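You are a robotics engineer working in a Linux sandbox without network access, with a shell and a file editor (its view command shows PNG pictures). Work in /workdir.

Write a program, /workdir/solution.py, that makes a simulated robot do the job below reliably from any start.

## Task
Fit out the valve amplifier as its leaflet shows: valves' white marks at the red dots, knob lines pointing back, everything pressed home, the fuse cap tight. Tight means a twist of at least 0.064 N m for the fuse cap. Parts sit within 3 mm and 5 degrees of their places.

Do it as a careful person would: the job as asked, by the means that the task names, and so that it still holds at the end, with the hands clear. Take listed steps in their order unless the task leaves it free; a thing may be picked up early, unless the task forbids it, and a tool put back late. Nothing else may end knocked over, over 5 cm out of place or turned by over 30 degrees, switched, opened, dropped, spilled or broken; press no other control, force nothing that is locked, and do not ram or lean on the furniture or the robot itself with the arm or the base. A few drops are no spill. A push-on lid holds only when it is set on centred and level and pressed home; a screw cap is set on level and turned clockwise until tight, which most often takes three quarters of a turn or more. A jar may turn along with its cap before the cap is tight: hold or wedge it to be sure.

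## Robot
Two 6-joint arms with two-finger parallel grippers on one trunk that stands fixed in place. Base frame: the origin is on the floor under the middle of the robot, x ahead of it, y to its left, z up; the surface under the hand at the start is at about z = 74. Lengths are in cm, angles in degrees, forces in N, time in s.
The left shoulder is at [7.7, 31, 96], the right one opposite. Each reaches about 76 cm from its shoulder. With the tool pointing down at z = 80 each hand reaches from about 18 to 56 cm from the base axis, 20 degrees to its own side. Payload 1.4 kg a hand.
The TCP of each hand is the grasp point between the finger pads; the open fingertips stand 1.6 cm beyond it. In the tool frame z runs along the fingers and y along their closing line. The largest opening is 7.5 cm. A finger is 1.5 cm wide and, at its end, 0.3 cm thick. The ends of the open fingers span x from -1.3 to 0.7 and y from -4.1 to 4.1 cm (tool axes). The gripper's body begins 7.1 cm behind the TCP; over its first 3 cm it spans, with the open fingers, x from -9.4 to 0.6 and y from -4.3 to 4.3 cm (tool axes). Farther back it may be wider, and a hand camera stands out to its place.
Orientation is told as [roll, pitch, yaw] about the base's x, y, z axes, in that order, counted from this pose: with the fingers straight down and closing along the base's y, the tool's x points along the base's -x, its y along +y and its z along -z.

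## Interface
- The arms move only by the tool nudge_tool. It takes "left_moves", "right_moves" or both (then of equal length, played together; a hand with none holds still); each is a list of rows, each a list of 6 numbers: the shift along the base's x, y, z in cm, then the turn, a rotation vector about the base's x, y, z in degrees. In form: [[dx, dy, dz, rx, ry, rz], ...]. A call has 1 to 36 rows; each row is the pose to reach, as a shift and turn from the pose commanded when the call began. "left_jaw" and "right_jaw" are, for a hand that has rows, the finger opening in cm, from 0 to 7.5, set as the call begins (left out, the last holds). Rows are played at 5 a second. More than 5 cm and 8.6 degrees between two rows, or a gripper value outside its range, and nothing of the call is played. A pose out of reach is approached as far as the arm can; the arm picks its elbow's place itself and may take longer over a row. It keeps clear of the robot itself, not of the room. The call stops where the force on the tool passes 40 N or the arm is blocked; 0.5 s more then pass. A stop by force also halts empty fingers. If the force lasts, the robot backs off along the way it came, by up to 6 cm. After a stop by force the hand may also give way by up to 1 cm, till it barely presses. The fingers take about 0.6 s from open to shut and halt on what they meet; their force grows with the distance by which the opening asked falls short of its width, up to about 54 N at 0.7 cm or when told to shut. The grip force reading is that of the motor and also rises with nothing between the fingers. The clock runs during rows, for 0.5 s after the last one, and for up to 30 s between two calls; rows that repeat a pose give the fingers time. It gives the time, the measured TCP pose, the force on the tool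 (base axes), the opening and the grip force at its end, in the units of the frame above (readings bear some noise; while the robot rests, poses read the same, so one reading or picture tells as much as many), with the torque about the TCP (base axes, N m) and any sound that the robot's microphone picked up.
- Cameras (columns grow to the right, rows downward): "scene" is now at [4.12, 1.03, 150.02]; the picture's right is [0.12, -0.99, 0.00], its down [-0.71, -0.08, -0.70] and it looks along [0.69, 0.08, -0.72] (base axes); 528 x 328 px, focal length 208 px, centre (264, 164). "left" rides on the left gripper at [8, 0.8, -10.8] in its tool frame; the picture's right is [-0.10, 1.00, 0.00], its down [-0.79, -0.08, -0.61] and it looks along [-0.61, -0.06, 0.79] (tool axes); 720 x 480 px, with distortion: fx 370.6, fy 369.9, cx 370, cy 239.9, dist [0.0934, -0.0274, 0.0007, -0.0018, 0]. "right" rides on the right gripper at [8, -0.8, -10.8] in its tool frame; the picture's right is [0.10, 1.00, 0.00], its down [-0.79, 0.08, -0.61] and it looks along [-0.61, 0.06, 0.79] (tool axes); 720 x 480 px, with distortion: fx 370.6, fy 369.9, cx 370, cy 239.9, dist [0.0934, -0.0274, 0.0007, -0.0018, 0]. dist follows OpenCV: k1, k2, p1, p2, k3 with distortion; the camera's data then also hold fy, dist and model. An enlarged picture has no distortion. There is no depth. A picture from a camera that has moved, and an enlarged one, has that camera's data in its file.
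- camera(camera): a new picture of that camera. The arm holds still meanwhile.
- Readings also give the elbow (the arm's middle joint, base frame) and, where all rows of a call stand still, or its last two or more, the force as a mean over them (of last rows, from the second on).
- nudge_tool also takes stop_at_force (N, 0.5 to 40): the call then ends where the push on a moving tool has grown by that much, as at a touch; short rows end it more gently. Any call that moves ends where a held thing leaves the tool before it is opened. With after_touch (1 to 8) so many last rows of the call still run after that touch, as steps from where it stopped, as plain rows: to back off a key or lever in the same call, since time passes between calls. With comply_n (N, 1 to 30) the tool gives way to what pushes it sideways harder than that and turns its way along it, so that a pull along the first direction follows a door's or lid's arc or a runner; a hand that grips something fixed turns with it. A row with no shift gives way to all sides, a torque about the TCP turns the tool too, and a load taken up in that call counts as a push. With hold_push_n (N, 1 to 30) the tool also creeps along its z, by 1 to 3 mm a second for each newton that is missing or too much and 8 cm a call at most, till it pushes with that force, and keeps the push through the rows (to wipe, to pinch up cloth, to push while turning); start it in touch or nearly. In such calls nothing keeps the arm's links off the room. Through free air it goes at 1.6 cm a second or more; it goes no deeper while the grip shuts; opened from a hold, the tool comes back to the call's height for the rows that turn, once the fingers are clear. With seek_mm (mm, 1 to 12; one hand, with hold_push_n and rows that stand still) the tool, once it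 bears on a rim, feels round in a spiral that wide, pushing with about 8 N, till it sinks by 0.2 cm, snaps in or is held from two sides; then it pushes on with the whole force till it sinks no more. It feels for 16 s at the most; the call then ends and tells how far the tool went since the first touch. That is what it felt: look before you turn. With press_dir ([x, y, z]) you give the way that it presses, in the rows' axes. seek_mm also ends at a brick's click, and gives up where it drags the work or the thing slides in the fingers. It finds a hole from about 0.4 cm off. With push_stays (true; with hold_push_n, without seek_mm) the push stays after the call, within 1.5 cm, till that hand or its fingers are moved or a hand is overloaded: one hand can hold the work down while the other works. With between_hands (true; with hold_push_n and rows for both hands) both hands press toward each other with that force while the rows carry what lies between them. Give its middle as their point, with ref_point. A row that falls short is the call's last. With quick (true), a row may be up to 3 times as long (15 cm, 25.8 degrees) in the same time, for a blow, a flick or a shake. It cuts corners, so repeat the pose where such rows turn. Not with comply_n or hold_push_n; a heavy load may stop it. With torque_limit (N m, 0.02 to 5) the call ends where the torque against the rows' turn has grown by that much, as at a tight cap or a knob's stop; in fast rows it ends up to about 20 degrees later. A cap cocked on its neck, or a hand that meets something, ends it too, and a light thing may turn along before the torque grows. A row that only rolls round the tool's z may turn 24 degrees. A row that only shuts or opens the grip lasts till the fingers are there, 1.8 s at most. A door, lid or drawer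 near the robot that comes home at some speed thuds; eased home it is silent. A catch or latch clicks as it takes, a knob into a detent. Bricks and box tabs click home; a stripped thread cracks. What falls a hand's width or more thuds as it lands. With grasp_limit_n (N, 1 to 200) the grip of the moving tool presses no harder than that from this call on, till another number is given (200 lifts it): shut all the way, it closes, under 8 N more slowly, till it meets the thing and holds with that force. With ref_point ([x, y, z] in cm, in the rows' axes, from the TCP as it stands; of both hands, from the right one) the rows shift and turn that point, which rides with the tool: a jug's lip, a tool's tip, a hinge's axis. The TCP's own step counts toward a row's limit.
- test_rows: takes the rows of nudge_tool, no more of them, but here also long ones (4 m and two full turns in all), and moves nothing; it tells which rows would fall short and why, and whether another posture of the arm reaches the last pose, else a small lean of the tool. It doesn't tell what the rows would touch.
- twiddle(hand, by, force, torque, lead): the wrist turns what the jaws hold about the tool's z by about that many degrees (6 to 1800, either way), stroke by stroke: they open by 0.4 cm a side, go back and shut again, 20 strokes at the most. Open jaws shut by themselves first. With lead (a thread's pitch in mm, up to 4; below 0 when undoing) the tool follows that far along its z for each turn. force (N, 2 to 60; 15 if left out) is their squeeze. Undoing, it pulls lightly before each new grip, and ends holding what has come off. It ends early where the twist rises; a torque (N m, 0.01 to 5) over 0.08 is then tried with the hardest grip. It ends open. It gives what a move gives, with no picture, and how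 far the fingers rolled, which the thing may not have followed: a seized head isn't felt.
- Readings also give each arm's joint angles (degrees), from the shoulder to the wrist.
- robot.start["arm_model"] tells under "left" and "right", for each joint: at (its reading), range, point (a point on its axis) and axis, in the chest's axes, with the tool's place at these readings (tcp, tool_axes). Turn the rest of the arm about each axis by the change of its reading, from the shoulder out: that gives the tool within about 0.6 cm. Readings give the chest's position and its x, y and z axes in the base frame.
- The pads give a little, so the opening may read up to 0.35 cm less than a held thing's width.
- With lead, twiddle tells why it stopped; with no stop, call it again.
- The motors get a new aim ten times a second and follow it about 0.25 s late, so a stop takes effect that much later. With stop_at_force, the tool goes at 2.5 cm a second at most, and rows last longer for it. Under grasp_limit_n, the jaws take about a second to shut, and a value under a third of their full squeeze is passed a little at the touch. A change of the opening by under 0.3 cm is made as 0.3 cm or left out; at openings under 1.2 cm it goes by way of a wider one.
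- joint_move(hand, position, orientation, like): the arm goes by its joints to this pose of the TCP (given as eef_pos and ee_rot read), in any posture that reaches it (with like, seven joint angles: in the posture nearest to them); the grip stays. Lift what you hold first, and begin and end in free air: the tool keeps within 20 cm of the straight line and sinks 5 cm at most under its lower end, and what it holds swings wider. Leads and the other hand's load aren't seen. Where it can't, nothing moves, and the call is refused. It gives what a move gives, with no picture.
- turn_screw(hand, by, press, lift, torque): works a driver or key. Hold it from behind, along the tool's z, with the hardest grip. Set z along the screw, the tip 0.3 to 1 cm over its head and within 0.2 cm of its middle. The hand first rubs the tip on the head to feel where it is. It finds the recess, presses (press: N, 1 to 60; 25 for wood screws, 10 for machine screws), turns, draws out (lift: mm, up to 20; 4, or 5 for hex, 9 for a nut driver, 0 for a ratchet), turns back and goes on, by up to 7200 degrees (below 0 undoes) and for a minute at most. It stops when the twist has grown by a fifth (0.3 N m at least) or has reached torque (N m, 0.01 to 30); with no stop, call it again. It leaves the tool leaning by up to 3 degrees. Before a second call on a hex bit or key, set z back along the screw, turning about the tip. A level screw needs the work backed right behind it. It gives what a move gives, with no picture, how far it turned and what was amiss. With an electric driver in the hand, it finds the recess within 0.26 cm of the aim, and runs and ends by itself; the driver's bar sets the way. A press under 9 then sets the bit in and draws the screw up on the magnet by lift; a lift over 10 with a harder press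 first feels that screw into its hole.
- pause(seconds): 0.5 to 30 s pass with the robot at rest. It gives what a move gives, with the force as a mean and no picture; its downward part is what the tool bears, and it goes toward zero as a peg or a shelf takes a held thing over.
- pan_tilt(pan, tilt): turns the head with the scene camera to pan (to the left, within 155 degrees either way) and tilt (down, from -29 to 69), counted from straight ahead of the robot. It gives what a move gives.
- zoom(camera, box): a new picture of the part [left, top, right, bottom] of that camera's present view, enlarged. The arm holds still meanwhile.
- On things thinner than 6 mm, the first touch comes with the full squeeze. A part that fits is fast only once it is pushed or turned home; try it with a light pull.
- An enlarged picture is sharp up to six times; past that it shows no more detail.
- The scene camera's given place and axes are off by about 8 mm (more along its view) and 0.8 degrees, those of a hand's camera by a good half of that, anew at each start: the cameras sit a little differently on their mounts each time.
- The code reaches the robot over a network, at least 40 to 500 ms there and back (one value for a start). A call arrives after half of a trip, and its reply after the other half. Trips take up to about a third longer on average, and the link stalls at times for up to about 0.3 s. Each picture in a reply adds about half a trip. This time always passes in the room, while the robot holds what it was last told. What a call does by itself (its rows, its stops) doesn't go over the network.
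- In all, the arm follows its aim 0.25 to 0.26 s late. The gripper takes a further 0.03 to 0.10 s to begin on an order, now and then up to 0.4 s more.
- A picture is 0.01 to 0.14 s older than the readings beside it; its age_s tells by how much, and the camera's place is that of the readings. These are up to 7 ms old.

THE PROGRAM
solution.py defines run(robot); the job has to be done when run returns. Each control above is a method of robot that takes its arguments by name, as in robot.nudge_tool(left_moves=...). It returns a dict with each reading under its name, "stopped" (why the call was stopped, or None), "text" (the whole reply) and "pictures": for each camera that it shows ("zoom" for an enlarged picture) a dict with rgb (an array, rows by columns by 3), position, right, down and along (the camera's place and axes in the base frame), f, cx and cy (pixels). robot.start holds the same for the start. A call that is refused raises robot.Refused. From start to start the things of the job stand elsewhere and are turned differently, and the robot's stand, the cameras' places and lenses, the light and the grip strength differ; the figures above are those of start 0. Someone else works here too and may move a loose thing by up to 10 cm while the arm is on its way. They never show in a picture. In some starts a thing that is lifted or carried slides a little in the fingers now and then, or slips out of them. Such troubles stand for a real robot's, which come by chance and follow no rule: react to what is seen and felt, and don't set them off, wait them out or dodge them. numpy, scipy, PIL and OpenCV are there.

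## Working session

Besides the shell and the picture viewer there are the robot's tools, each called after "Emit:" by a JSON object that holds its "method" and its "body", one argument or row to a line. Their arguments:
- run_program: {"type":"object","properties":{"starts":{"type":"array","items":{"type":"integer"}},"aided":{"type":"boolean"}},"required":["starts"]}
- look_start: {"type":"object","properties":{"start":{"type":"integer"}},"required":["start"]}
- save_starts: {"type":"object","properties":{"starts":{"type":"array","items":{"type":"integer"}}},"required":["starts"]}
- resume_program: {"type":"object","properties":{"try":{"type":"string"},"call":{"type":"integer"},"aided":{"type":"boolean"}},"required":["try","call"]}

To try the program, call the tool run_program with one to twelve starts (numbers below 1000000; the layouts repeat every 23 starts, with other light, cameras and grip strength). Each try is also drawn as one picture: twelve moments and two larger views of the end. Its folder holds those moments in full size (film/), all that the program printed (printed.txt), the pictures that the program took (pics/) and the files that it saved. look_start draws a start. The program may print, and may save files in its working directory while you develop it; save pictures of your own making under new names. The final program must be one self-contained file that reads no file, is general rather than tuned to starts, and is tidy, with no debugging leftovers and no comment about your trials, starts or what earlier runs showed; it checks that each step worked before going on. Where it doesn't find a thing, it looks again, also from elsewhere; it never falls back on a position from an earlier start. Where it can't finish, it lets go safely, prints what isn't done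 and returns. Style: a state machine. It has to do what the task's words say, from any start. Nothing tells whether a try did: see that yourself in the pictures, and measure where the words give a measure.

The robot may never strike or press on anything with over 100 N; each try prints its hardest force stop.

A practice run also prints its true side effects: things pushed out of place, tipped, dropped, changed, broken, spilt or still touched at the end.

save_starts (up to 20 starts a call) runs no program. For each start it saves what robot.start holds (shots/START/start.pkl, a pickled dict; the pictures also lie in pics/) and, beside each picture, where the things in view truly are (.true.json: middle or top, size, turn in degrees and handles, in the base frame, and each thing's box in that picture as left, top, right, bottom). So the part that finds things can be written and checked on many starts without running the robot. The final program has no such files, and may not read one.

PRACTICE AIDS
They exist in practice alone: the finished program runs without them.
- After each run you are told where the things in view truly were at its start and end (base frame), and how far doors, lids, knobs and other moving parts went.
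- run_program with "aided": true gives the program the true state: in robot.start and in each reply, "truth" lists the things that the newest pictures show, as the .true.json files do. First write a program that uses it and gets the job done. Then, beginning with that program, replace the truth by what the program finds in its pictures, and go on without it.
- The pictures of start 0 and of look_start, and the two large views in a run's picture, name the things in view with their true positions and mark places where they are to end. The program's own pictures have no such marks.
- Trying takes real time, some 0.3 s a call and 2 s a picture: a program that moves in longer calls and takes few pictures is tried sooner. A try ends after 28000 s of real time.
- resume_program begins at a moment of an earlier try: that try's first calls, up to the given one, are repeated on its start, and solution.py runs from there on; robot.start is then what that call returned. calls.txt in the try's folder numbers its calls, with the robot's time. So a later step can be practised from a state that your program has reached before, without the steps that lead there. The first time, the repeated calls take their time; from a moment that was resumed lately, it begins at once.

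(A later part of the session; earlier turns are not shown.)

View /workdir/runs/034_start56/film.png

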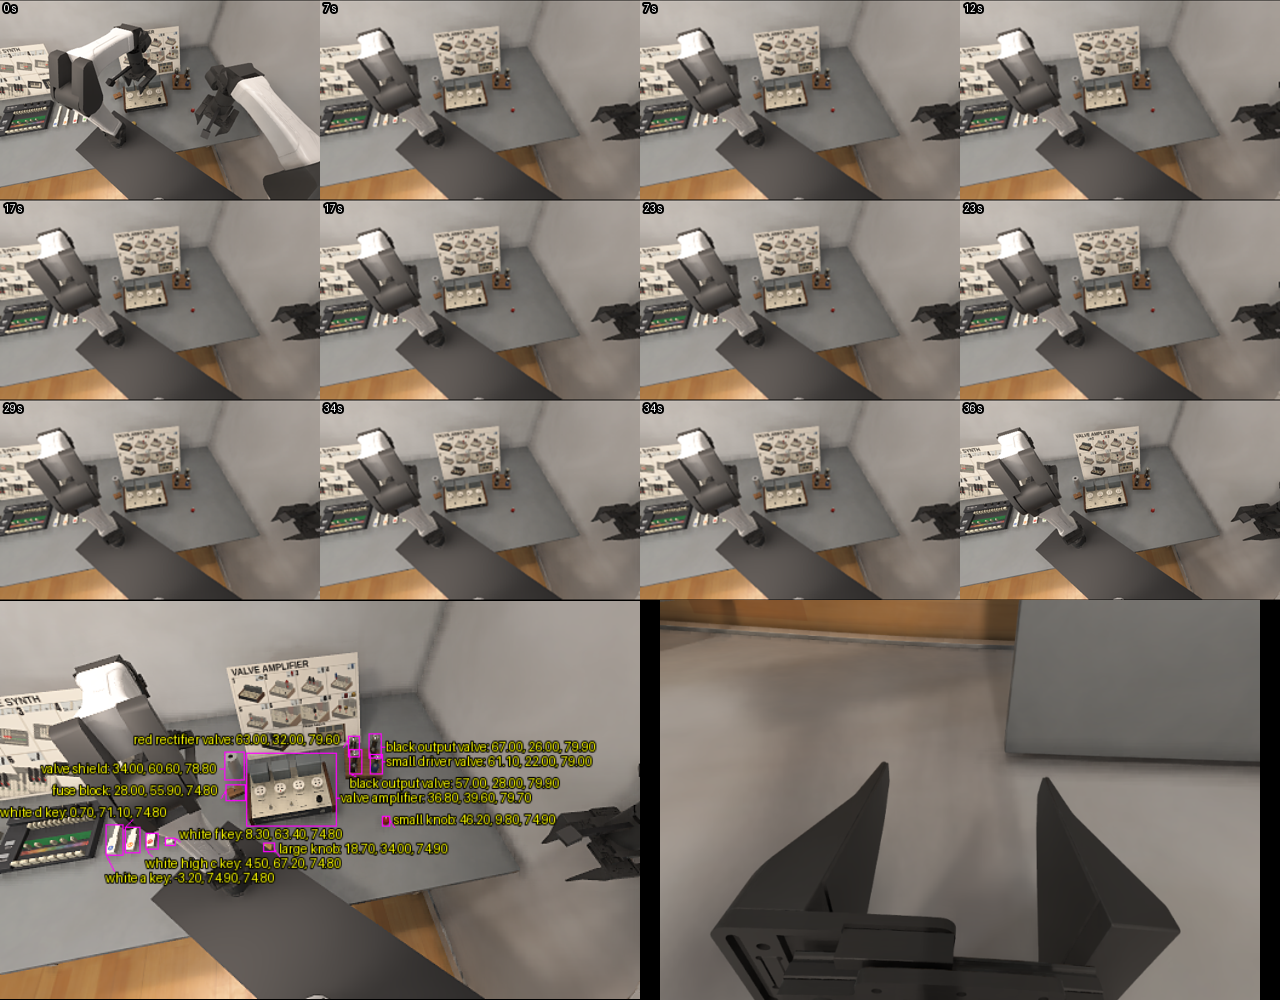

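```bash
cd /workdir && wc -l src/*.py && cat src/job.py
```

```text
  310 src/arm.py
  139 src/find.py
  426 src/job.py
  153 src/kin.py
    2 src/main.py
   60 src/model.py
  231 src/parts.py
  259 src/plan.py
  121 src/see.py
  368 src/vision.py
 2069 total
# ----------------------------------------------------------------- the job

FLEX = 0.03    # cm that the readings sink for each newton of push, beyond what the hand truly does
HOVER = 0.5    # cm between a held part and the opening that it is aimed at
OUTWARD = (-0.04, -0.15, 0.05, -0.25, -0.08, 0.12)    # cm by which the tries at an opening are aimed away from the arm
THREAD, PITCH = 0.3, 0.15    # cm that the fuse cap sinks on its thread: in all, and in one turn
TIGHT = 0.13   # N m by which a tight cap's twist stands over that of a running one
PUSHES = (23.0, 28.0, 33.0, 36.0)    # N with which a part is pressed home
PATIENCE = 7   # setbacks with one part after which the job is given up


class Job:
    """The state machine: each state is a method that returns the next one."""

    def __init__(self, robot):
        self.link = Link(robot)
        self.head, self.arms = Head(self.link), [Arm(self.link, side) for side in ("left", "right")]
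        self.room = Room()
        self.oriented = set()
        self.coverage = self.part = self.arm = self.plan = self.origin = self.sweep = None
        self.gate = self.misses = self.setbacks = 0
        self.turned, self.twists = 0.0, []

    def run(self):
        state = self.prepare
        for _ in range(3000):
            try:
                state = state()
            except (Trouble, self.link.robot.Refused) as trouble:
                print(f"{self.part.name if self.part else 'at the outset'}: {trouble}")
                self.setbacks += 1
                state = self.recover if self.setbacks <= PATIENCE + 3 else None
            if state is None:
                break
        left = [part.name for part in self.room.parts if part.holder is not self.room.amplifier]
        print("Not fitted: " + ", ".join(left) if left else "All parts are fitted.")

    # ---- moves and looks that the states share

    def travel(self, arm, goal, jaw=None):
        skin = Gripper(max(arm.opening, jaw or 0)).skin()
        carried = self.part if arm.held is not None else None
        if carried is not None:
            skin = np.r_[skin, apply(arm.held, carried.skin())]
        route = plan_route(arm, goal, skin, self.room.solids(without=carried))
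        if route is None:
            raise Trouble("there is no free way")
        arm.glide(route, rest=1, jaw=jaw)

    def park(self, arm, work):
        """Swing the arm aside, away from the place of work."""
        heading = bearing(work[:3, 3] - arm.kinematics.foot) + (65 if arm.side == "left" else -65)
        goal = arm.belief.tool(np.r_[arm.kinematics.side * np.clip(heading, -120, 120), arm.resting[1:]])
        if np.linalg.norm(difference(goal, arm.tool)[:3]) > 6:
            self.travel(arm, goal)

    def overlook(self, work, zone):
        """The head's view of a zone round a place of work, with the arms out of the way."""
        for arm in self.arms:
            self.park(arm, work)
        self.head.face(work[:3, 3])
        return Outlook(self.head, self.head.close_up(apply(work, zone.corners()), 0.0), self.room)

    def take_up(self, arm):
        """Make this the working arm; on first use it looks at the amplifier to learn where its hand truly is."""
        self.arm, amplifier = arm, self.room.amplifier
        for each in self.arms:
            each.anchor()
        self.park(self.arms[arm is self.arms[0]], amplifier.place)
        seen = 2 * (arm in self.oriented)
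        for distance, lean, turn in ((34, 10, 0), (22, 25, 0), (28, 15, 30), (28, 15, -30)):
            if seen < 2:
                _, goal = plan_view(self.room, [arm], apply(amplifier.place, (-3, 0, PLATE)), distance, turn, lean)
                if goal is not None:
                    self.travel(arm, goal, jaw=7.5)
                    seen += sight(arm, arm.picture(), amplifier, self.room).support > GOOD
        if not seen:
            raise Trouble("the hand camera does not find the amplifier")
        self.oriented.add(arm)

    def go_and_view(self, arms, point, distance, turn, lean):
        """Bring one of the arms' cameras to where it sees a point; tell whether one can."""
        arm, goal = plan_view(self.room, arms, point, distance, turn, lean)
        if arm is not None:
            self.take_up(arm)
            self.travel(arm, goal, jaw=7.5)
        return arm is not None

    def glance(self):
        """A picture of the working hand; the amplifier in it, if any, tells where the hand is."""
        view = self.arm.picture()
        if in_sight(self.arm, self.room.amplifier, self.room) > 0.15:
            sight(self.arm, view, self.room.amplifier, self.room)
        return view

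    def grasp_pose(self, back=0.0):
        plan = self.plan
        return self.part.place @ self.part.hold(plan.pick_heading, plan.lean, back + SHALLOW * (plan.spot is not None))

    def seat_pose(self, height, turn=0.0):
        """The tool's pose that holds the part this high over its seat."""
        return self.room.seat(self.part) @ pose((0, 0, height), rot_z(turn)) @ inverse(self.arm.held)

    def offset(self):
        """Shift and turn of the held part from its seat."""
        return own_step(self.arm.tool @ self.arm.held, self.room.seat(self.part))

    def heading(self):
        """The hand's heading, counted from that of the part's seat."""
        return bearing((inverse(self.room.seat(self.part)) @ self.arm.tool)[:3, 1]) - 90

    def tip(self):
        """The lowest point of the held part, in the tool's frame."""
        return apply(self.arm.held, (0, 0, -self.part.hangs))

    def holding(self):
        return -0.45 < self.arm.opening - self.part.width < 0.25

    def look_at_part(self):
        arm, part, guide, view = self.arm, self.part, self.part.guide, self.glance()
        within = inverse(guide.place) @ part.place
        if in_sight(arm, guide, self.room) > 0.25 and sight(arm, view, guide, self.room).support < GOOD:
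            raise Trouble("it is not where it was")
        part.place = guide.place @ within

    def look_at_held(self):
        """Measure in an enlarged picture how the part sits in the hand."""
        arm, part = self.arm, self.part
        if not self.holding():
            raise Trouble("it is not in the hand")
        part.place = arm.tool @ arm.held
        close_up = arm.close_up(apply(part.place, [(0, 0, -part.hangs), (0, 0, min(part.body.top, 3.2))]), 1.5)
        return sight_held(arm, close_up, part, self.room).support > GOOD

    def look_at_seat(self, closely):
        """Measure the amplifier and, when looking closely, the held part too."""
        arm = self.arm
        self.part.place = arm.tool @ arm.held
        found = sight(arm, arm.picture(), self.room.amplifier, self.room).support > GOOD
        return (not closely or self.look_at_held()) and found

    def height_under_load(self, force):
        """How high the held part is over its seat while the hand presses on it."""
        arm, part = self.arm, self.part
        part.place = arm.tool @ arm.held
        fit = sight_bent(arm, arm.picture(), self.room, force)
        if fit.support < GOOD:
            return self.offset()[2] + FLEX * force
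        return (inverse(arm.mount @ fit.T @ part.seat) @ arm.held)[2, 3]

    def let_go(self):
        """Open the fingers and take them up and off the part."""
        arm, part = self.arm, self.part
        part.place = arm.tool @ arm.held
        arm.grip(part.width + 0.8)
        arm.held = self.sweep = None
        arm.line(shifted(arm.tool, UP * (part.body.top - part.grip_height + 3.0)), step=0.8)

    # ---- states

    def prepare(self):
        for arm in self.arms:
            if not calibrate_mount(arm, arm.lens):
                calibrate_mount(arm, arm.picture())
        return self.find_amplifier

    def find_amplifier(self):
        amplifier, ahead = self.room.amplifier, self.link.reading["head pan, tilt"][0]
        wide, near = Box((-35, -55, 0), (35, 55, 0)), Box((-20, -25, 0), (20, 25, 0))
        for pan in (0, 25, -25, 60, -60, 0):
            work = pose(rotation=rot_z(ahead + pan)) @ pose((54, 0, TABLE))
            guesses = self.overlook(work, wide).guesses(amplifier, work, wide)
            finding = self.overlook(guesses[0], near).find(amplifier, guesses[0], near) if guesses else None
            if finding is not None:
                amplifier.place = finding.place
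                self.head.error, self.head.doubt = inverse(self.head.lens.pose) @ finding.place @ inverse(finding.fit.T), 0.2
                return self.survey
        raise Trouble("the amplifier is not to be seen")

    def survey(self):
        """Look the table over with the head; what has left its place is looked for anew."""
        room = self.room
        outlook = self.overlook(room.amplifier.place, ZONE)
        for thing in room.standing():
            if thing.place is not None and thing.likeness > 0.4 and outlook.likeness_in_place(thing) < 0.5 * thing.likeness:
                room.forget(thing)
        outlook.look_for(room.missing())
        for thing in room.standing():
            thing.likeness = 0.0 if thing.place is None else outlook.likeness_in_place(thing)
        self.coverage = Coverage(room)
        self.coverage.note(outlook)
        return self.search

    def search(self):
        """Look for what is still missing with a hand camera, each time where least has been seen."""
        if not self.room.missing() or self.coverage.looks > 9:
            return self.choose
        if self.go_and_view(self.arms, self.coverage.next_spot(), 30, 0, 0):
            outlook = Outlook(self.arm, self.glance(), self.room)
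            outlook.look_for(self.room.missing())
            self.coverage.note(outlook)
        return self.search

    def choose(self):
        """Take the leaflet's next part in hand, and settle the arm and the hold for it."""
        part = self.part = next(part for part in self.room.parts if part.holder is not self.room.amplifier)
        if part.place is None:
            raise Trouble("it is not to be found")
        if part.badge and not part.turn_seen:
            return self.inspect
        self.plan = Planner(self.room, self.arms, part).best()
        if self.plan is None:
            raise Trouble("no hold reaches both the part and its seat")
        known = self.plan.arm in self.oriented
        self.take_up(self.plan.arm)
        return self.approach if known else self.choose

    def inspect(self):
        """Look at the part from one side after another until its stripe shows."""
        part = self.part
        ahead = own_step(part.place, self.room.amplifier.place)[5]
        for turn in (-35, 35, -70, 70, 0, -130, 130):
            if self.go_and_view(self.arms, apply(part.place, UP), 22, ahead + turn, 20):
                self.arm.belief.aim_at(part)
                sight(self.arm, self.glance(), part, self.room)
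                self.arm.belief.aim_at(None)
                if part.turn_seen:
                    return self.choose
        raise Trouble("its stripe is not to be seen")

    def approach(self):
        arm, part, planned = self.arm, self.part, self.part.place
        self.travel(arm, self.grasp_pose(part.standoff + 3), jaw=part.width + SLACK)
        arm.belief.aim_at(part.guide)
        self.look_at_part()
        return self.choose if part.badge and abs(own_step(part.place, planned)[5]) > 10 else self.reach

    def reach(self):
        arm = self.arm
        for back, within in ((0.6 * self.part.standoff, 0.2), (0.0, 0.1)):
            arm.line(self.grasp_pose(back), step=0.8)
            arm.settle(self.grasp_pose(back), self.part.pad, within)
            self.look_at_part()
        arm.settle(self.grasp_pose(), self.part.pad, 0.1)
        return self.grasp

    def grasp(self):
        arm, part = self.arm, self.part
        arm.grip(0, rows=8, grasp_limit_n=part.squeeze)
        if not self.holding():
            raise Trouble("the fingers did not close on it")
        arm.belief.aim_at(None)
        self.origin = part.place @ pose(rotation=rot_z(self.plan.pick_heading - self.plan.seat_heading))
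        arm.held = inverse(arm.tool) @ self.origin
        arm.held[1, 3] -= apply(arm.held, (0, 0, part.grip_height))[1]
        return self.lift

    def lift(self):
        arm, start = self.arm, self.arm.tool
        if self.plan.spot is not None:
            arm.line(start @ pose((0, 0, -7)), step=0.5)
            return self.set_aside
        arm.line(shifted(start, UP * (self.part.draw + 1.0)), step=0.3)
        arm.line(shifted(start, UP * 5.0))
        return self.carry

    def set_aside(self):
        """Stand the held part on its plan's spot, or else back where it came from."""
        arm, part = self.arm, self.part
        spot = self.origin if self.plan.spot is None else self.plan.spot
        self.travel(arm, shifted(spot @ inverse(arm.held), UP * (part.draw + 3.0)))
        self.look_at_held()
        self.glance()
        hover = shifted(spot @ inverse(arm.held), (part.draw + HOVER) * arm.arc(self.tip()))
        arm.line(hover, step=0.6)
        arm.settle(hover, self.tip(), 0.1)
        arm.sink(self.tip(), part.draw + HOVER + 0.2)
        arm.relax()
        self.let_go()
        part.place, part.likeness = pose(np.r_[part.place[:2, 3], spot[2, 3]], rot_z(bearing(part.place[:3, 0]))), 0.0
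        return self.survey if self.setbacks < PATIENCE else self.finish

    def carry(self):
        self.gate = self.misses = 0
        self.link.sounds.clear()
        self.travel(self.arm, self.seat_pose(self.part.gates[0] + 3.0))
        self.look_at_seat(closely=True)
        return self.align

    def align(self):
        """Hover where the shoulder alone would lower the part into its next opening."""
        arm, part = self.arm, self.part
        gate, arc = part.gates[self.gate], arm.arc(self.tip())
        aside = OUTWARD[self.misses] * unit((part.place[:3, 3] - arm.kinematics.foot) * (1, 1, 0))
        arm.line(shifted(self.seat_pose(gate), aside + (HOVER + 0.3) * arc), step=0.6)
        for look in range(5):
            arm.settle(shifted(self.seat_pose(gate), aside + HOVER * arc), self.tip(), 0.07, 3, arc)
            if self.look_at_seat(closely=look == 0):
                miss = apply(arm.tool, self.tip()) - apply(self.seat_pose(gate), self.tip()) - aside
                if np.linalg.norm(miss - miss[2] * arc) < part.leeway:
                    break
        return self.insert

    def insert(self):
        arm, part = self.arm, self.part
        gate = part.gates[self.gate]
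        for depth in part.probes:
            arm.sink(self.tip(), self.offset()[2] - gate + depth)
            if self.offset()[2] < gate - 0.4:
                break
        if self.height_under_load(2.5 * depth) < gate - 0.2:
            self.gate += 1
            return self.align if self.gate < len(part.gates) else getattr(self, part.fastening)
        self.misses += 1
        if self.misses == len(OUTWARD):
            raise Trouble("the part does not go in")
        arm.sink(self.tip(), -1.0)
        return self.align

    def press(self):
        """Press ever harder until the part snaps home, or has borne the hardest push on its seat."""
        arm = self.arm
        arm.line(self.seat_pose(0.0), step=0.25)
        for force in PUSHES:
            arm.bear(self.seat_pose(0.2), force, self.tip(), pace=0.4)
            arm.relax()
            if self.link.heard("snap") or force == PUSHES[-1]:
                if self.look_at_seat(closely=True) and self.offset()[2] < 0.3:
                    return self.release
        raise Trouble("it does not go home")

    def lower(self):
        """Take the fuse as far down its bore as the fingers can; it slides the rest of the way."""
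        self.arm.line(self.seat_pose(0.55), step=0.25)
        if self.height_under_load(2.0) > 1.1:
            raise Trouble("the fuse sticks in its holder")
        self.arm.relax()
        return self.release

    def set_on(self):
        """Bring the cap down on the start of its thread."""
        self.arm.sink(self.tip(), self.offset()[2] + 0.5)
        if self.height_under_load(3.0) > THREAD + 0.2:
            raise Trouble("the cap does not reach its thread")
        self.turned, self.twists = 0.0, []
        self.sweep = plan_sweep(self.room, self.arm, self.part, self.plan)
        return self.screw

    def screw(self):
        """One clockwise stroke. On a tight cap the fingers slip, and the twist stays high."""
        arm, seat = self.arm, self.room.seat(self.part)
        start, stroke = inverse(seat) @ arm.tool, self.heading() - self.sweep[0]
        path = [seat @ pose(rotation=rot_z(-turn)) @ start for turn in np.linspace(0, stroke, 2 + int(stroke / 4))[1:]]
        arm.follow(path, push=2.5, point=self.tip(), rest=2)
        self.turned += stroke
        self.twists.append(self.link.reading[arm.side + "_torque"][2])
        arm.relax()
        if len(self.twists) > 4 and min(self.twists[-2:]) > np.median(self.twists[:-2]) + TIGHT:
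            return self.release
        if self.turned > 1300:
            raise Trouble("the cap does not get tight")
        return self.regrip

    def regrip(self):
        arm, part, seat = self.arm, self.part, self.room.seat(self.part)
        rise = max(THREAD - PITCH * self.turned / 360, 0.0) + 0.1
        arm.grip(part.width + 1.0)
        low, high = self.heading(), self.sweep[1]
        path = [seat @ pose((0, 0, rise)) @ part.hold(heading, self.plan.lean)
                for heading in np.linspace(low, high, 2 + int(abs(high - low) / 6))]
        arm.follow(path[1:])
        sight(arm, arm.picture(), self.room.amplifier, self.room)
        arm.settle(path[-1], part.pad, 0.1, 3)
        arm.relax()
        arm.grip(0, rows=5, grasp_limit_n=part.squeeze)
        if not self.holding():
            raise Trouble("the fingers did not close on it")
        arm.held = inverse(arm.tool) @ seat @ pose((0, 0, rise - 0.1))
        return self.screw

    def release(self):
        self.let_go()
        return self.check

    def check(self):
        """See, from another side if need be, that the part has stayed on its seat."""
        arm, part, seat = self.arm, self.part, self.room.seat(self.part)
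        part.place = seat
        for turn in (None, 0, 40, -40):
            if turn is None or self.go_and_view([arm], apply(seat, UP), 20, turn, 25):
                fit, off = sight_seated(arm, self.glance(), part, self.room)
                if fit.support > GOOD:
                    part.holder, self.setbacks = self.room.amplifier, 0
                    return self.finish if part is self.room.parts[-1] else self.survey
        raise Trouble("it is not on its seat")

    def recover(self):
        """Get clear after a setback; then try again, with the part still in hand or by looking for it anew."""
        arm, part, again = self.arm, self.part, self.setbacks < PATIENCE
        for each in self.arms:
            each.anchor()
            each.belief.aim_at(None)
        if self.sweep is not None:
            if again:
                return self.regrip
            self.let_go()
        elif arm is not None and arm.held is not None and self.holding():
            if np.linalg.norm(self.offset()[:2]) < 2:
                arm.line(shifted(arm.tool, UP * max(part.gates[0] + 3.0 - self.offset()[2], 0.0)), step=0.4)
            return self.carry if self.plan.spot is None and again and self.setbacks % 3 else self.set_aside
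        elif part is not None and part.holder is not self.room.amplifier:
            if arm is not None and part.place is not None and np.linalg.norm(arm.tool[:3, 3] - part.place[:3, 3]) < part.standoff + part.body.top:
                arm.grip(max(arm.opening, part.width + SLACK))
                arm.line(arm.tool @ pose((0, 0, -part.standoff)), step=0.8)
            if arm is not None:
                arm.held = None
            self.room.forget(part)
        if not again:
            return self.finish
        return self.survey if self.room.amplifier.place is not None else self.find_amplifier

    def finish(self):
        """Take the hands clear."""
        if self.room.amplifier.place is not None:
            for arm in self.arms:
                self.park(arm, self.room.amplifier.place)
```

```bash
cd /workdir && cat src/arm.py
```

```text
# -------------------------------------------------------------------- arms

class Trouble(Exception):
    """A step did not go as it should."""


class Stopped(Trouble):
    """A move was cut short."""


class Belief:
    """Kalman filter of how far the hand truly is from where the motors put it."""
    OFFSET, SAG, FOOT, TWIST = slice(0, 6), slice(6, 10), slice(10, 13), slice(13, 16)
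    PLAY, TARGET = slice(16, 22), slice(22, 26)
    SPREAD = vec(1.3, 1.0, 1.2, 2.0, 2.0, 2.0, 0.6, 0.6, 0.6, 0.6, 1.2, 1.2, 0.2, 0.5, 0.5, 0.5,
                 0.2, 0.25, 0.3, 0.5, 0.5, 0.5, 0.0, 0.0, 0.0, 0.0)
    LEVERS = vec(45.0, 25.0, 8.0, 8.0)

    def __init__(self, kinematics):
        self.kinematics = kinematics
        self.state = np.zeros(len(self.SPREAD))
        self.covariance = np.diag(self.SPREAD ** 2)
        self.joints, self.target = np.zeros(6), None

    def aim_at(self, thing):
        """From now on the place of this thing is estimated along with the hand's."""
        self.target = thing
        self.covariance[self.TARGET] = self.covariance[:, self.TARGET] = 0.0
        self.covariance[self.TARGET, self.TARGET] = np.diag(vec(0.5, 0.5, 0.05, 8.0) ** 2)

    def place(self, thing, state):
        if thing is not self.target:
            return thing.place
        x, y, z, turn = state[self.TARGET]
        return stepped(thing.place, vec(x, y, z, 0, 0, turn))

    def kept(self, q):
        """How much of the play seen at the last look still holds at these joint angles."""
        return 0.97 * math.exp(-np.linalg.norm(q - self.joints) / 40.0)

    def tool(self, q, state=None):
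        if state is None:
            state = self.state.copy()
            state[self.PLAY] *= self.kept(q)
        points, axes, T = self.kinematics.frames(q)
        lever = np.cross(axes, apply(T, (-4.4, 0, -12)) - points)[1:5, 2] / self.LEVERS
        true = q + state[self.OFFSET] + state[self.PLAY] + np.r_[0, state[self.SAG] * lever, 0]
        return shifted(self.kinematics.frames(true)[2], state[self.FOOT]) @ pose(rotation=rot(state[self.TWIST]))

    def joints_for(self, goal):
        """Motor angles that bring the true hand to the goal, or None."""
        aim = goal
        for _ in range(4):
            q = self.kinematics.solve(aim)
            if q is None:
                return None
            aim = stepped(aim, difference(goal, self.tool(q)))
        return self.kinematics.solve(aim)

    def slopes(self, q, point):
        """Shift of a tool point and turn of the true hand for a degree at each joint."""
        at = pose(point)
        return np.array([difference(self.tool(q + 0.01 * e) @ at, self.tool(q) @ at) / 0.01 for e in np.eye(6)]).T

    def expect(self, q, mount, thing):
        """Pose of a thing in the hand camera's frame, and its slopes against the state."""
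        keep = np.ones(len(self.state))
        keep[self.PLAY] = self.kept(q)
        self.state, self.joints = self.state * keep, q
        self.covariance = self.covariance * np.outer(keep, keep) + np.diag((1 - keep ** 2) * self.SPREAD ** 2)

        def seen(state):
            return inverse(self.tool(q, state) @ mount) @ self.place(thing, state)

        T = seen(self.state)
        return T, np.array([own_step(seen(self.state + 0.01 * e), T) / 0.01 for e in np.eye(len(self.state))]).T

    def learn(self, slopes, spread, step, remaining):
        gain = self.covariance @ slopes.T @ np.linalg.inv(spread)
        self.state = self.state + gain @ step
        self.covariance = self.covariance - gain @ (spread - remaining) @ gain.T
        if self.target is not None:
            self.target.place = self.place(self.target, self.state)
        self.state[self.TARGET] = 0.0


class Viewer:
    """One of the cameras; camera is where it is believed to be."""
    doubt = 0.4    # cm by which its height over the table may be off

    def __init__(self, link, name):
        self.link, self.name = link, name
        self.lens = View(link.robot.start["pictures"][name])

    def hand(self, margin):
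        """What rides in front of the lens, as screens in the camera's frame."""
        return []

    def picture(self):
        return View(self.link.robot.camera(camera=self.name)["pictures"][self.name])

    def close_up(self, points, border):
        """An enlarged picture round points of the base frame."""
        points, size = apply(inverse(self.camera), points), self.lens.size
        pixels = self.lens.project(points)
        half = np.ptp(pixels, axis=0) / 2 + border * self.lens.focal / max(points[:, 2].mean(), 1.0)
        half = size * np.clip((half / size).max(), 1 / 12, 0.48)
        middle = np.clip((pixels.min(axis=0) + pixels.max(axis=0)) / 2, half, size - half)
        box = np.r_[middle - half, middle + half].tolist()
        return View(self.link.robot.zoom(camera=self.name, box=box)["pictures"]["zoom"])


class Head(Viewer):
    def __init__(self, link):
        super().__init__(link, "scene")
        self.error, self.doubt = np.eye(4), 1.0

    @property
    def camera(self):
        return self.lens.pose @ self.error

    def face(self, point):
        way = point - self.camera[:3, 3]
        self.link.call("pan_tilt", pan=bearing(way), tilt=min(math.degrees(math.asin(-unit(way)[2])), 68.0))
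        self.lens = self.picture()


class Arm(Viewer):
    """One arm: its commanded pose, its readings and moves that allow for the joints' friction."""
    FRICTION = vec(0.2, 0.8, 0.25, 0.25, 0.3, 0.25)
    FINEST = vec(0.04, 0.08, 0.12, 0.06, 0.06, 0.12)
    STIFFNESS = vec(80.0, 80.0, 80.0, 10.0, 10.0, 10.0)

    def __init__(self, link, side):
        super().__init__(link, side)
        self.side = side
        self.kinematics = Kinematics(link.robot.start["arm_model"][side], vec(0, 0, link.reading["chest position"][2]))
        self.belief = Belief(self.kinematics)
        self.command = self.read
        self.mount = inverse(self.read) @ self.lens.pose
        self.resting = self.joints
        self.held = None

    @property
    def read(self):
        turn = Rotation.from_euler("xyz", self.link.reading[self.side + "_ee_rot"], degrees=True)
        return pose(self.link.reading[self.side + "_eef_pos"], turn.as_matrix() @ TOOL_DOWN)

    @property
    def joints(self):
        q = self.kinematics.solve(self.read)
        return q if q is not None else np.delete(vec(*self.link.reading[self.side + "_joint angles"]), 2)

    @property
    def tool(self):
        return self.belief.tool(self.joints)

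    @property
    def camera(self):
        return self.tool @ self.mount

    def hand(self, margin):
        return [(Gripper(self.opening), inverse(self.mount), margin)]

    @property
    def opening(self):
        return self.link.reading[self.side + "_opening"]

    @property
    def force(self):
        reading = self.link.reading
        return vec(*(reading.get(self.side + "_mean force") or reading[self.side + "_wrist_force"]))

    def allows(self, q):
        return bool(((q > self.kinematics.limits[:, 0] + 1) & (q < self.kinematics.limits[:, 1] - 1)).all())

    def play(self, poses, jaw=None, **options):
        """Command these poses, one to a row."""
        for first in range(0, len(poses), 36):
            part = poses[first:first + 36]
            arguments = {self.side + "_moves": [difference(T, self.command).tolist() for T in part]}
            if jaw is not None:
                arguments[self.side + "_jaw"] = float(jaw)
            reply = self.link.call("nudge_tool", **arguments, **options)
            self.command = part[-1]
            if reply["stopped"] or "out of reach" in reply["text"]:
                self.anchor()
            if reply["stopped"]:
                raise Stopped(f"the {self.side} arm {reply['stopped']}")

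    def anchor(self):
        """Command the pose that the arm has now. Rows count from the command, which a stop leaves unknown."""
        reading, self.command = self.link.reading, self.read
        try:
            self.link.call("joint_move", hand=self.side, position=reading[self.side + "_eef_pos"],
                           orientation=reading[self.side + "_ee_rot"], like=reading[self.side + "_joint angles"])
        except self.link.robot.Refused:
            pass

    def glide(self, path, pace=1.0, rest=0, **options):
        """Command the joints through a list of postures, in rows that are short enough."""
        poses, last = [], self.command
        q = self.kinematics.solve(last)
        q = self.joints if q is None else q
        for goal in path:
            for share in np.linspace(0, 1, 2 + int(4 * np.abs(goal - q).max()))[1:]:
                T = self.kinematics.frames(q + share * (goal - q))[2]
                step = difference(T, last)
                if np.linalg.norm(step[:3]) > 3.0 * pace or np.linalg.norm(step[3:]) > 6.0 * pace:
                    poses.append(T)
                    last = T
            q = goal
        poses += [self.kinematics.frames(q)[2]] * (1 + rest)
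        self.play(poses, **options)

    @property
    def trail(self):
        """How far each joint's command is ahead of the joint."""
        ordered = self.kinematics.solve(self.command)
        return np.zeros(6) if ordered is None else ordered - self.joints

    def follow(self, path, push=0.0, point=(0, 0, 0), rest=0, **options):
        """Move the true hand through the poses, each joint led by what its friction takes; push presses it down."""
        q, lead, poses = self.joints, np.clip(self.trail, -2 * self.FRICTION, 2 * self.FRICTION), []
        for goal in path:
            ahead = self.belief.joints_for(goal)
            if ahead is None:
                raise Trouble("a pose is out of reach")
            lead = np.clip(lead + 6 * (ahead - q), -self.FRICTION, self.FRICTION)
            q = ahead
            poses.append(self.kinematics.frames(q + lead + self.wind_up(q, push, point))[2])
        self.play(poses + poses[-1:] * rest, **options)

    def line(self, goal, step=1.0, **options):
        start, way = self.tool, difference(goal, self.tool)
        count = max(1, math.ceil(max(np.linalg.norm(way[:3]) / step, np.linalg.norm(way[3:]) / (3 * step))))
        self.follow([stepped(start, way * k / count) for k in range(1, count + 1)], **options)

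    def settle(self, goal, point, within, tries=5, upward=UP):
        """Bring a point of the tool to where the goal has it. A miss along upward counts for little.

        The large joints stick and slip, so the last millimetres are left to the wrist."""
        weights = np.diag(vec(1, 1, 0.2, 0.04, 0.04, 0.04))
        weights[:2, 2] = -upward[:2]
        for _ in range(tries):
            q, trail = self.joints, self.trail
            off = weights @ np.r_[apply(goal, point) - apply(self.tool, point), difference(goal, self.tool)[3:]]
            if np.linalg.norm(off) < within:
                return
            slopes = weights @ self.belief.slopes(q, point)
            for joints in ([3, 4, 5], [1, 3, 4, 5], [0, 1, 3, 4, 5], range(6)):
                gap = np.zeros(6)
                gap[joints] = np.linalg.lstsq(slopes[:, joints], off, rcond=0.002)[0]
                if np.linalg.norm(off - slopes @ gap) < 0.8 * within:
                    break
            moves, way = np.abs(gap) > self.FINEST, np.sign(gap)
            if not moves.any():
                return
            ahead = way * np.clip(way * trail + 0.3 * self.FRICTION, 0.6 * self.FRICTION, 2.0)
            self.glide([q + np.where(moves, gap + ahead, 0.8 * trail)])

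    def arc(self, point):
        """How a point of the tool moves for each cm that the shoulder alone lifts it."""
        slope = self.belief.slopes(self.joints, point)[:3, 1]
        return slope / slope[2]

    def sink(self, point, depth):
        """Lower a point of the tool by the shoulder alone; the other joints stick, so it cannot stray."""
        q, trail = self.joints, self.trail
        last = math.copysign(self.FRICTION[1], depth) - depth / self.belief.slopes(q, point)[2, 1]
        leads = np.linspace(trail[1], last, 4 + int(4 * abs(depth)))[1:]
        self.play([self.kinematics.frames(q + np.r_[0.8 * trail[0], lead, 0.8 * trail[2:]])[2] for lead in leads])

    def wind_up(self, q, force, point):
        """How far the joints' commands must lead them for a point of the tool to press down with this force."""
        return np.degrees(-force * np.degrees(self.belief.slopes(q, point)[2]) / 100 / self.STIFFNESS) if force else 0.0

    def bear(self, goal, force, point, pace=0.25):
        """Press down. A firm push counts as a blocked arm at its end, which only takes the push off again."""
        q = self.belief.joints_for(goal)
        if q is None:
            raise Trouble("a pose is out of reach")
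        try:
            self.glide([q + self.wind_up(q, force, point)], pace=pace, rest=2)
        except Stopped as stop:
            if "blocked" not in str(stop):
                raise

    def relax(self):
        """Take the push off whatever the hand touches."""
        for _ in range(2):
            self.glide([self.joints], pace=0.5, rest=1)

    def grip(self, opening, rows=4, **options):
        self.play([self.command] * rows, jaw=opening, **options)


class Link:
    """The robot with its newest reading."""

    def __init__(self, robot):
        self.robot, self.reading, self.sounds = robot, robot.start, []

    def call(self, name, **arguments):
        self.reading = getattr(self.robot, name)(**arguments)
        self.sounds += [line for line in self.reading["text"].split("\n") if line.startswith("heard")]
        return self.reading

    def heard(self, sound):
        return any(sound in line for line in self.sounds)
```

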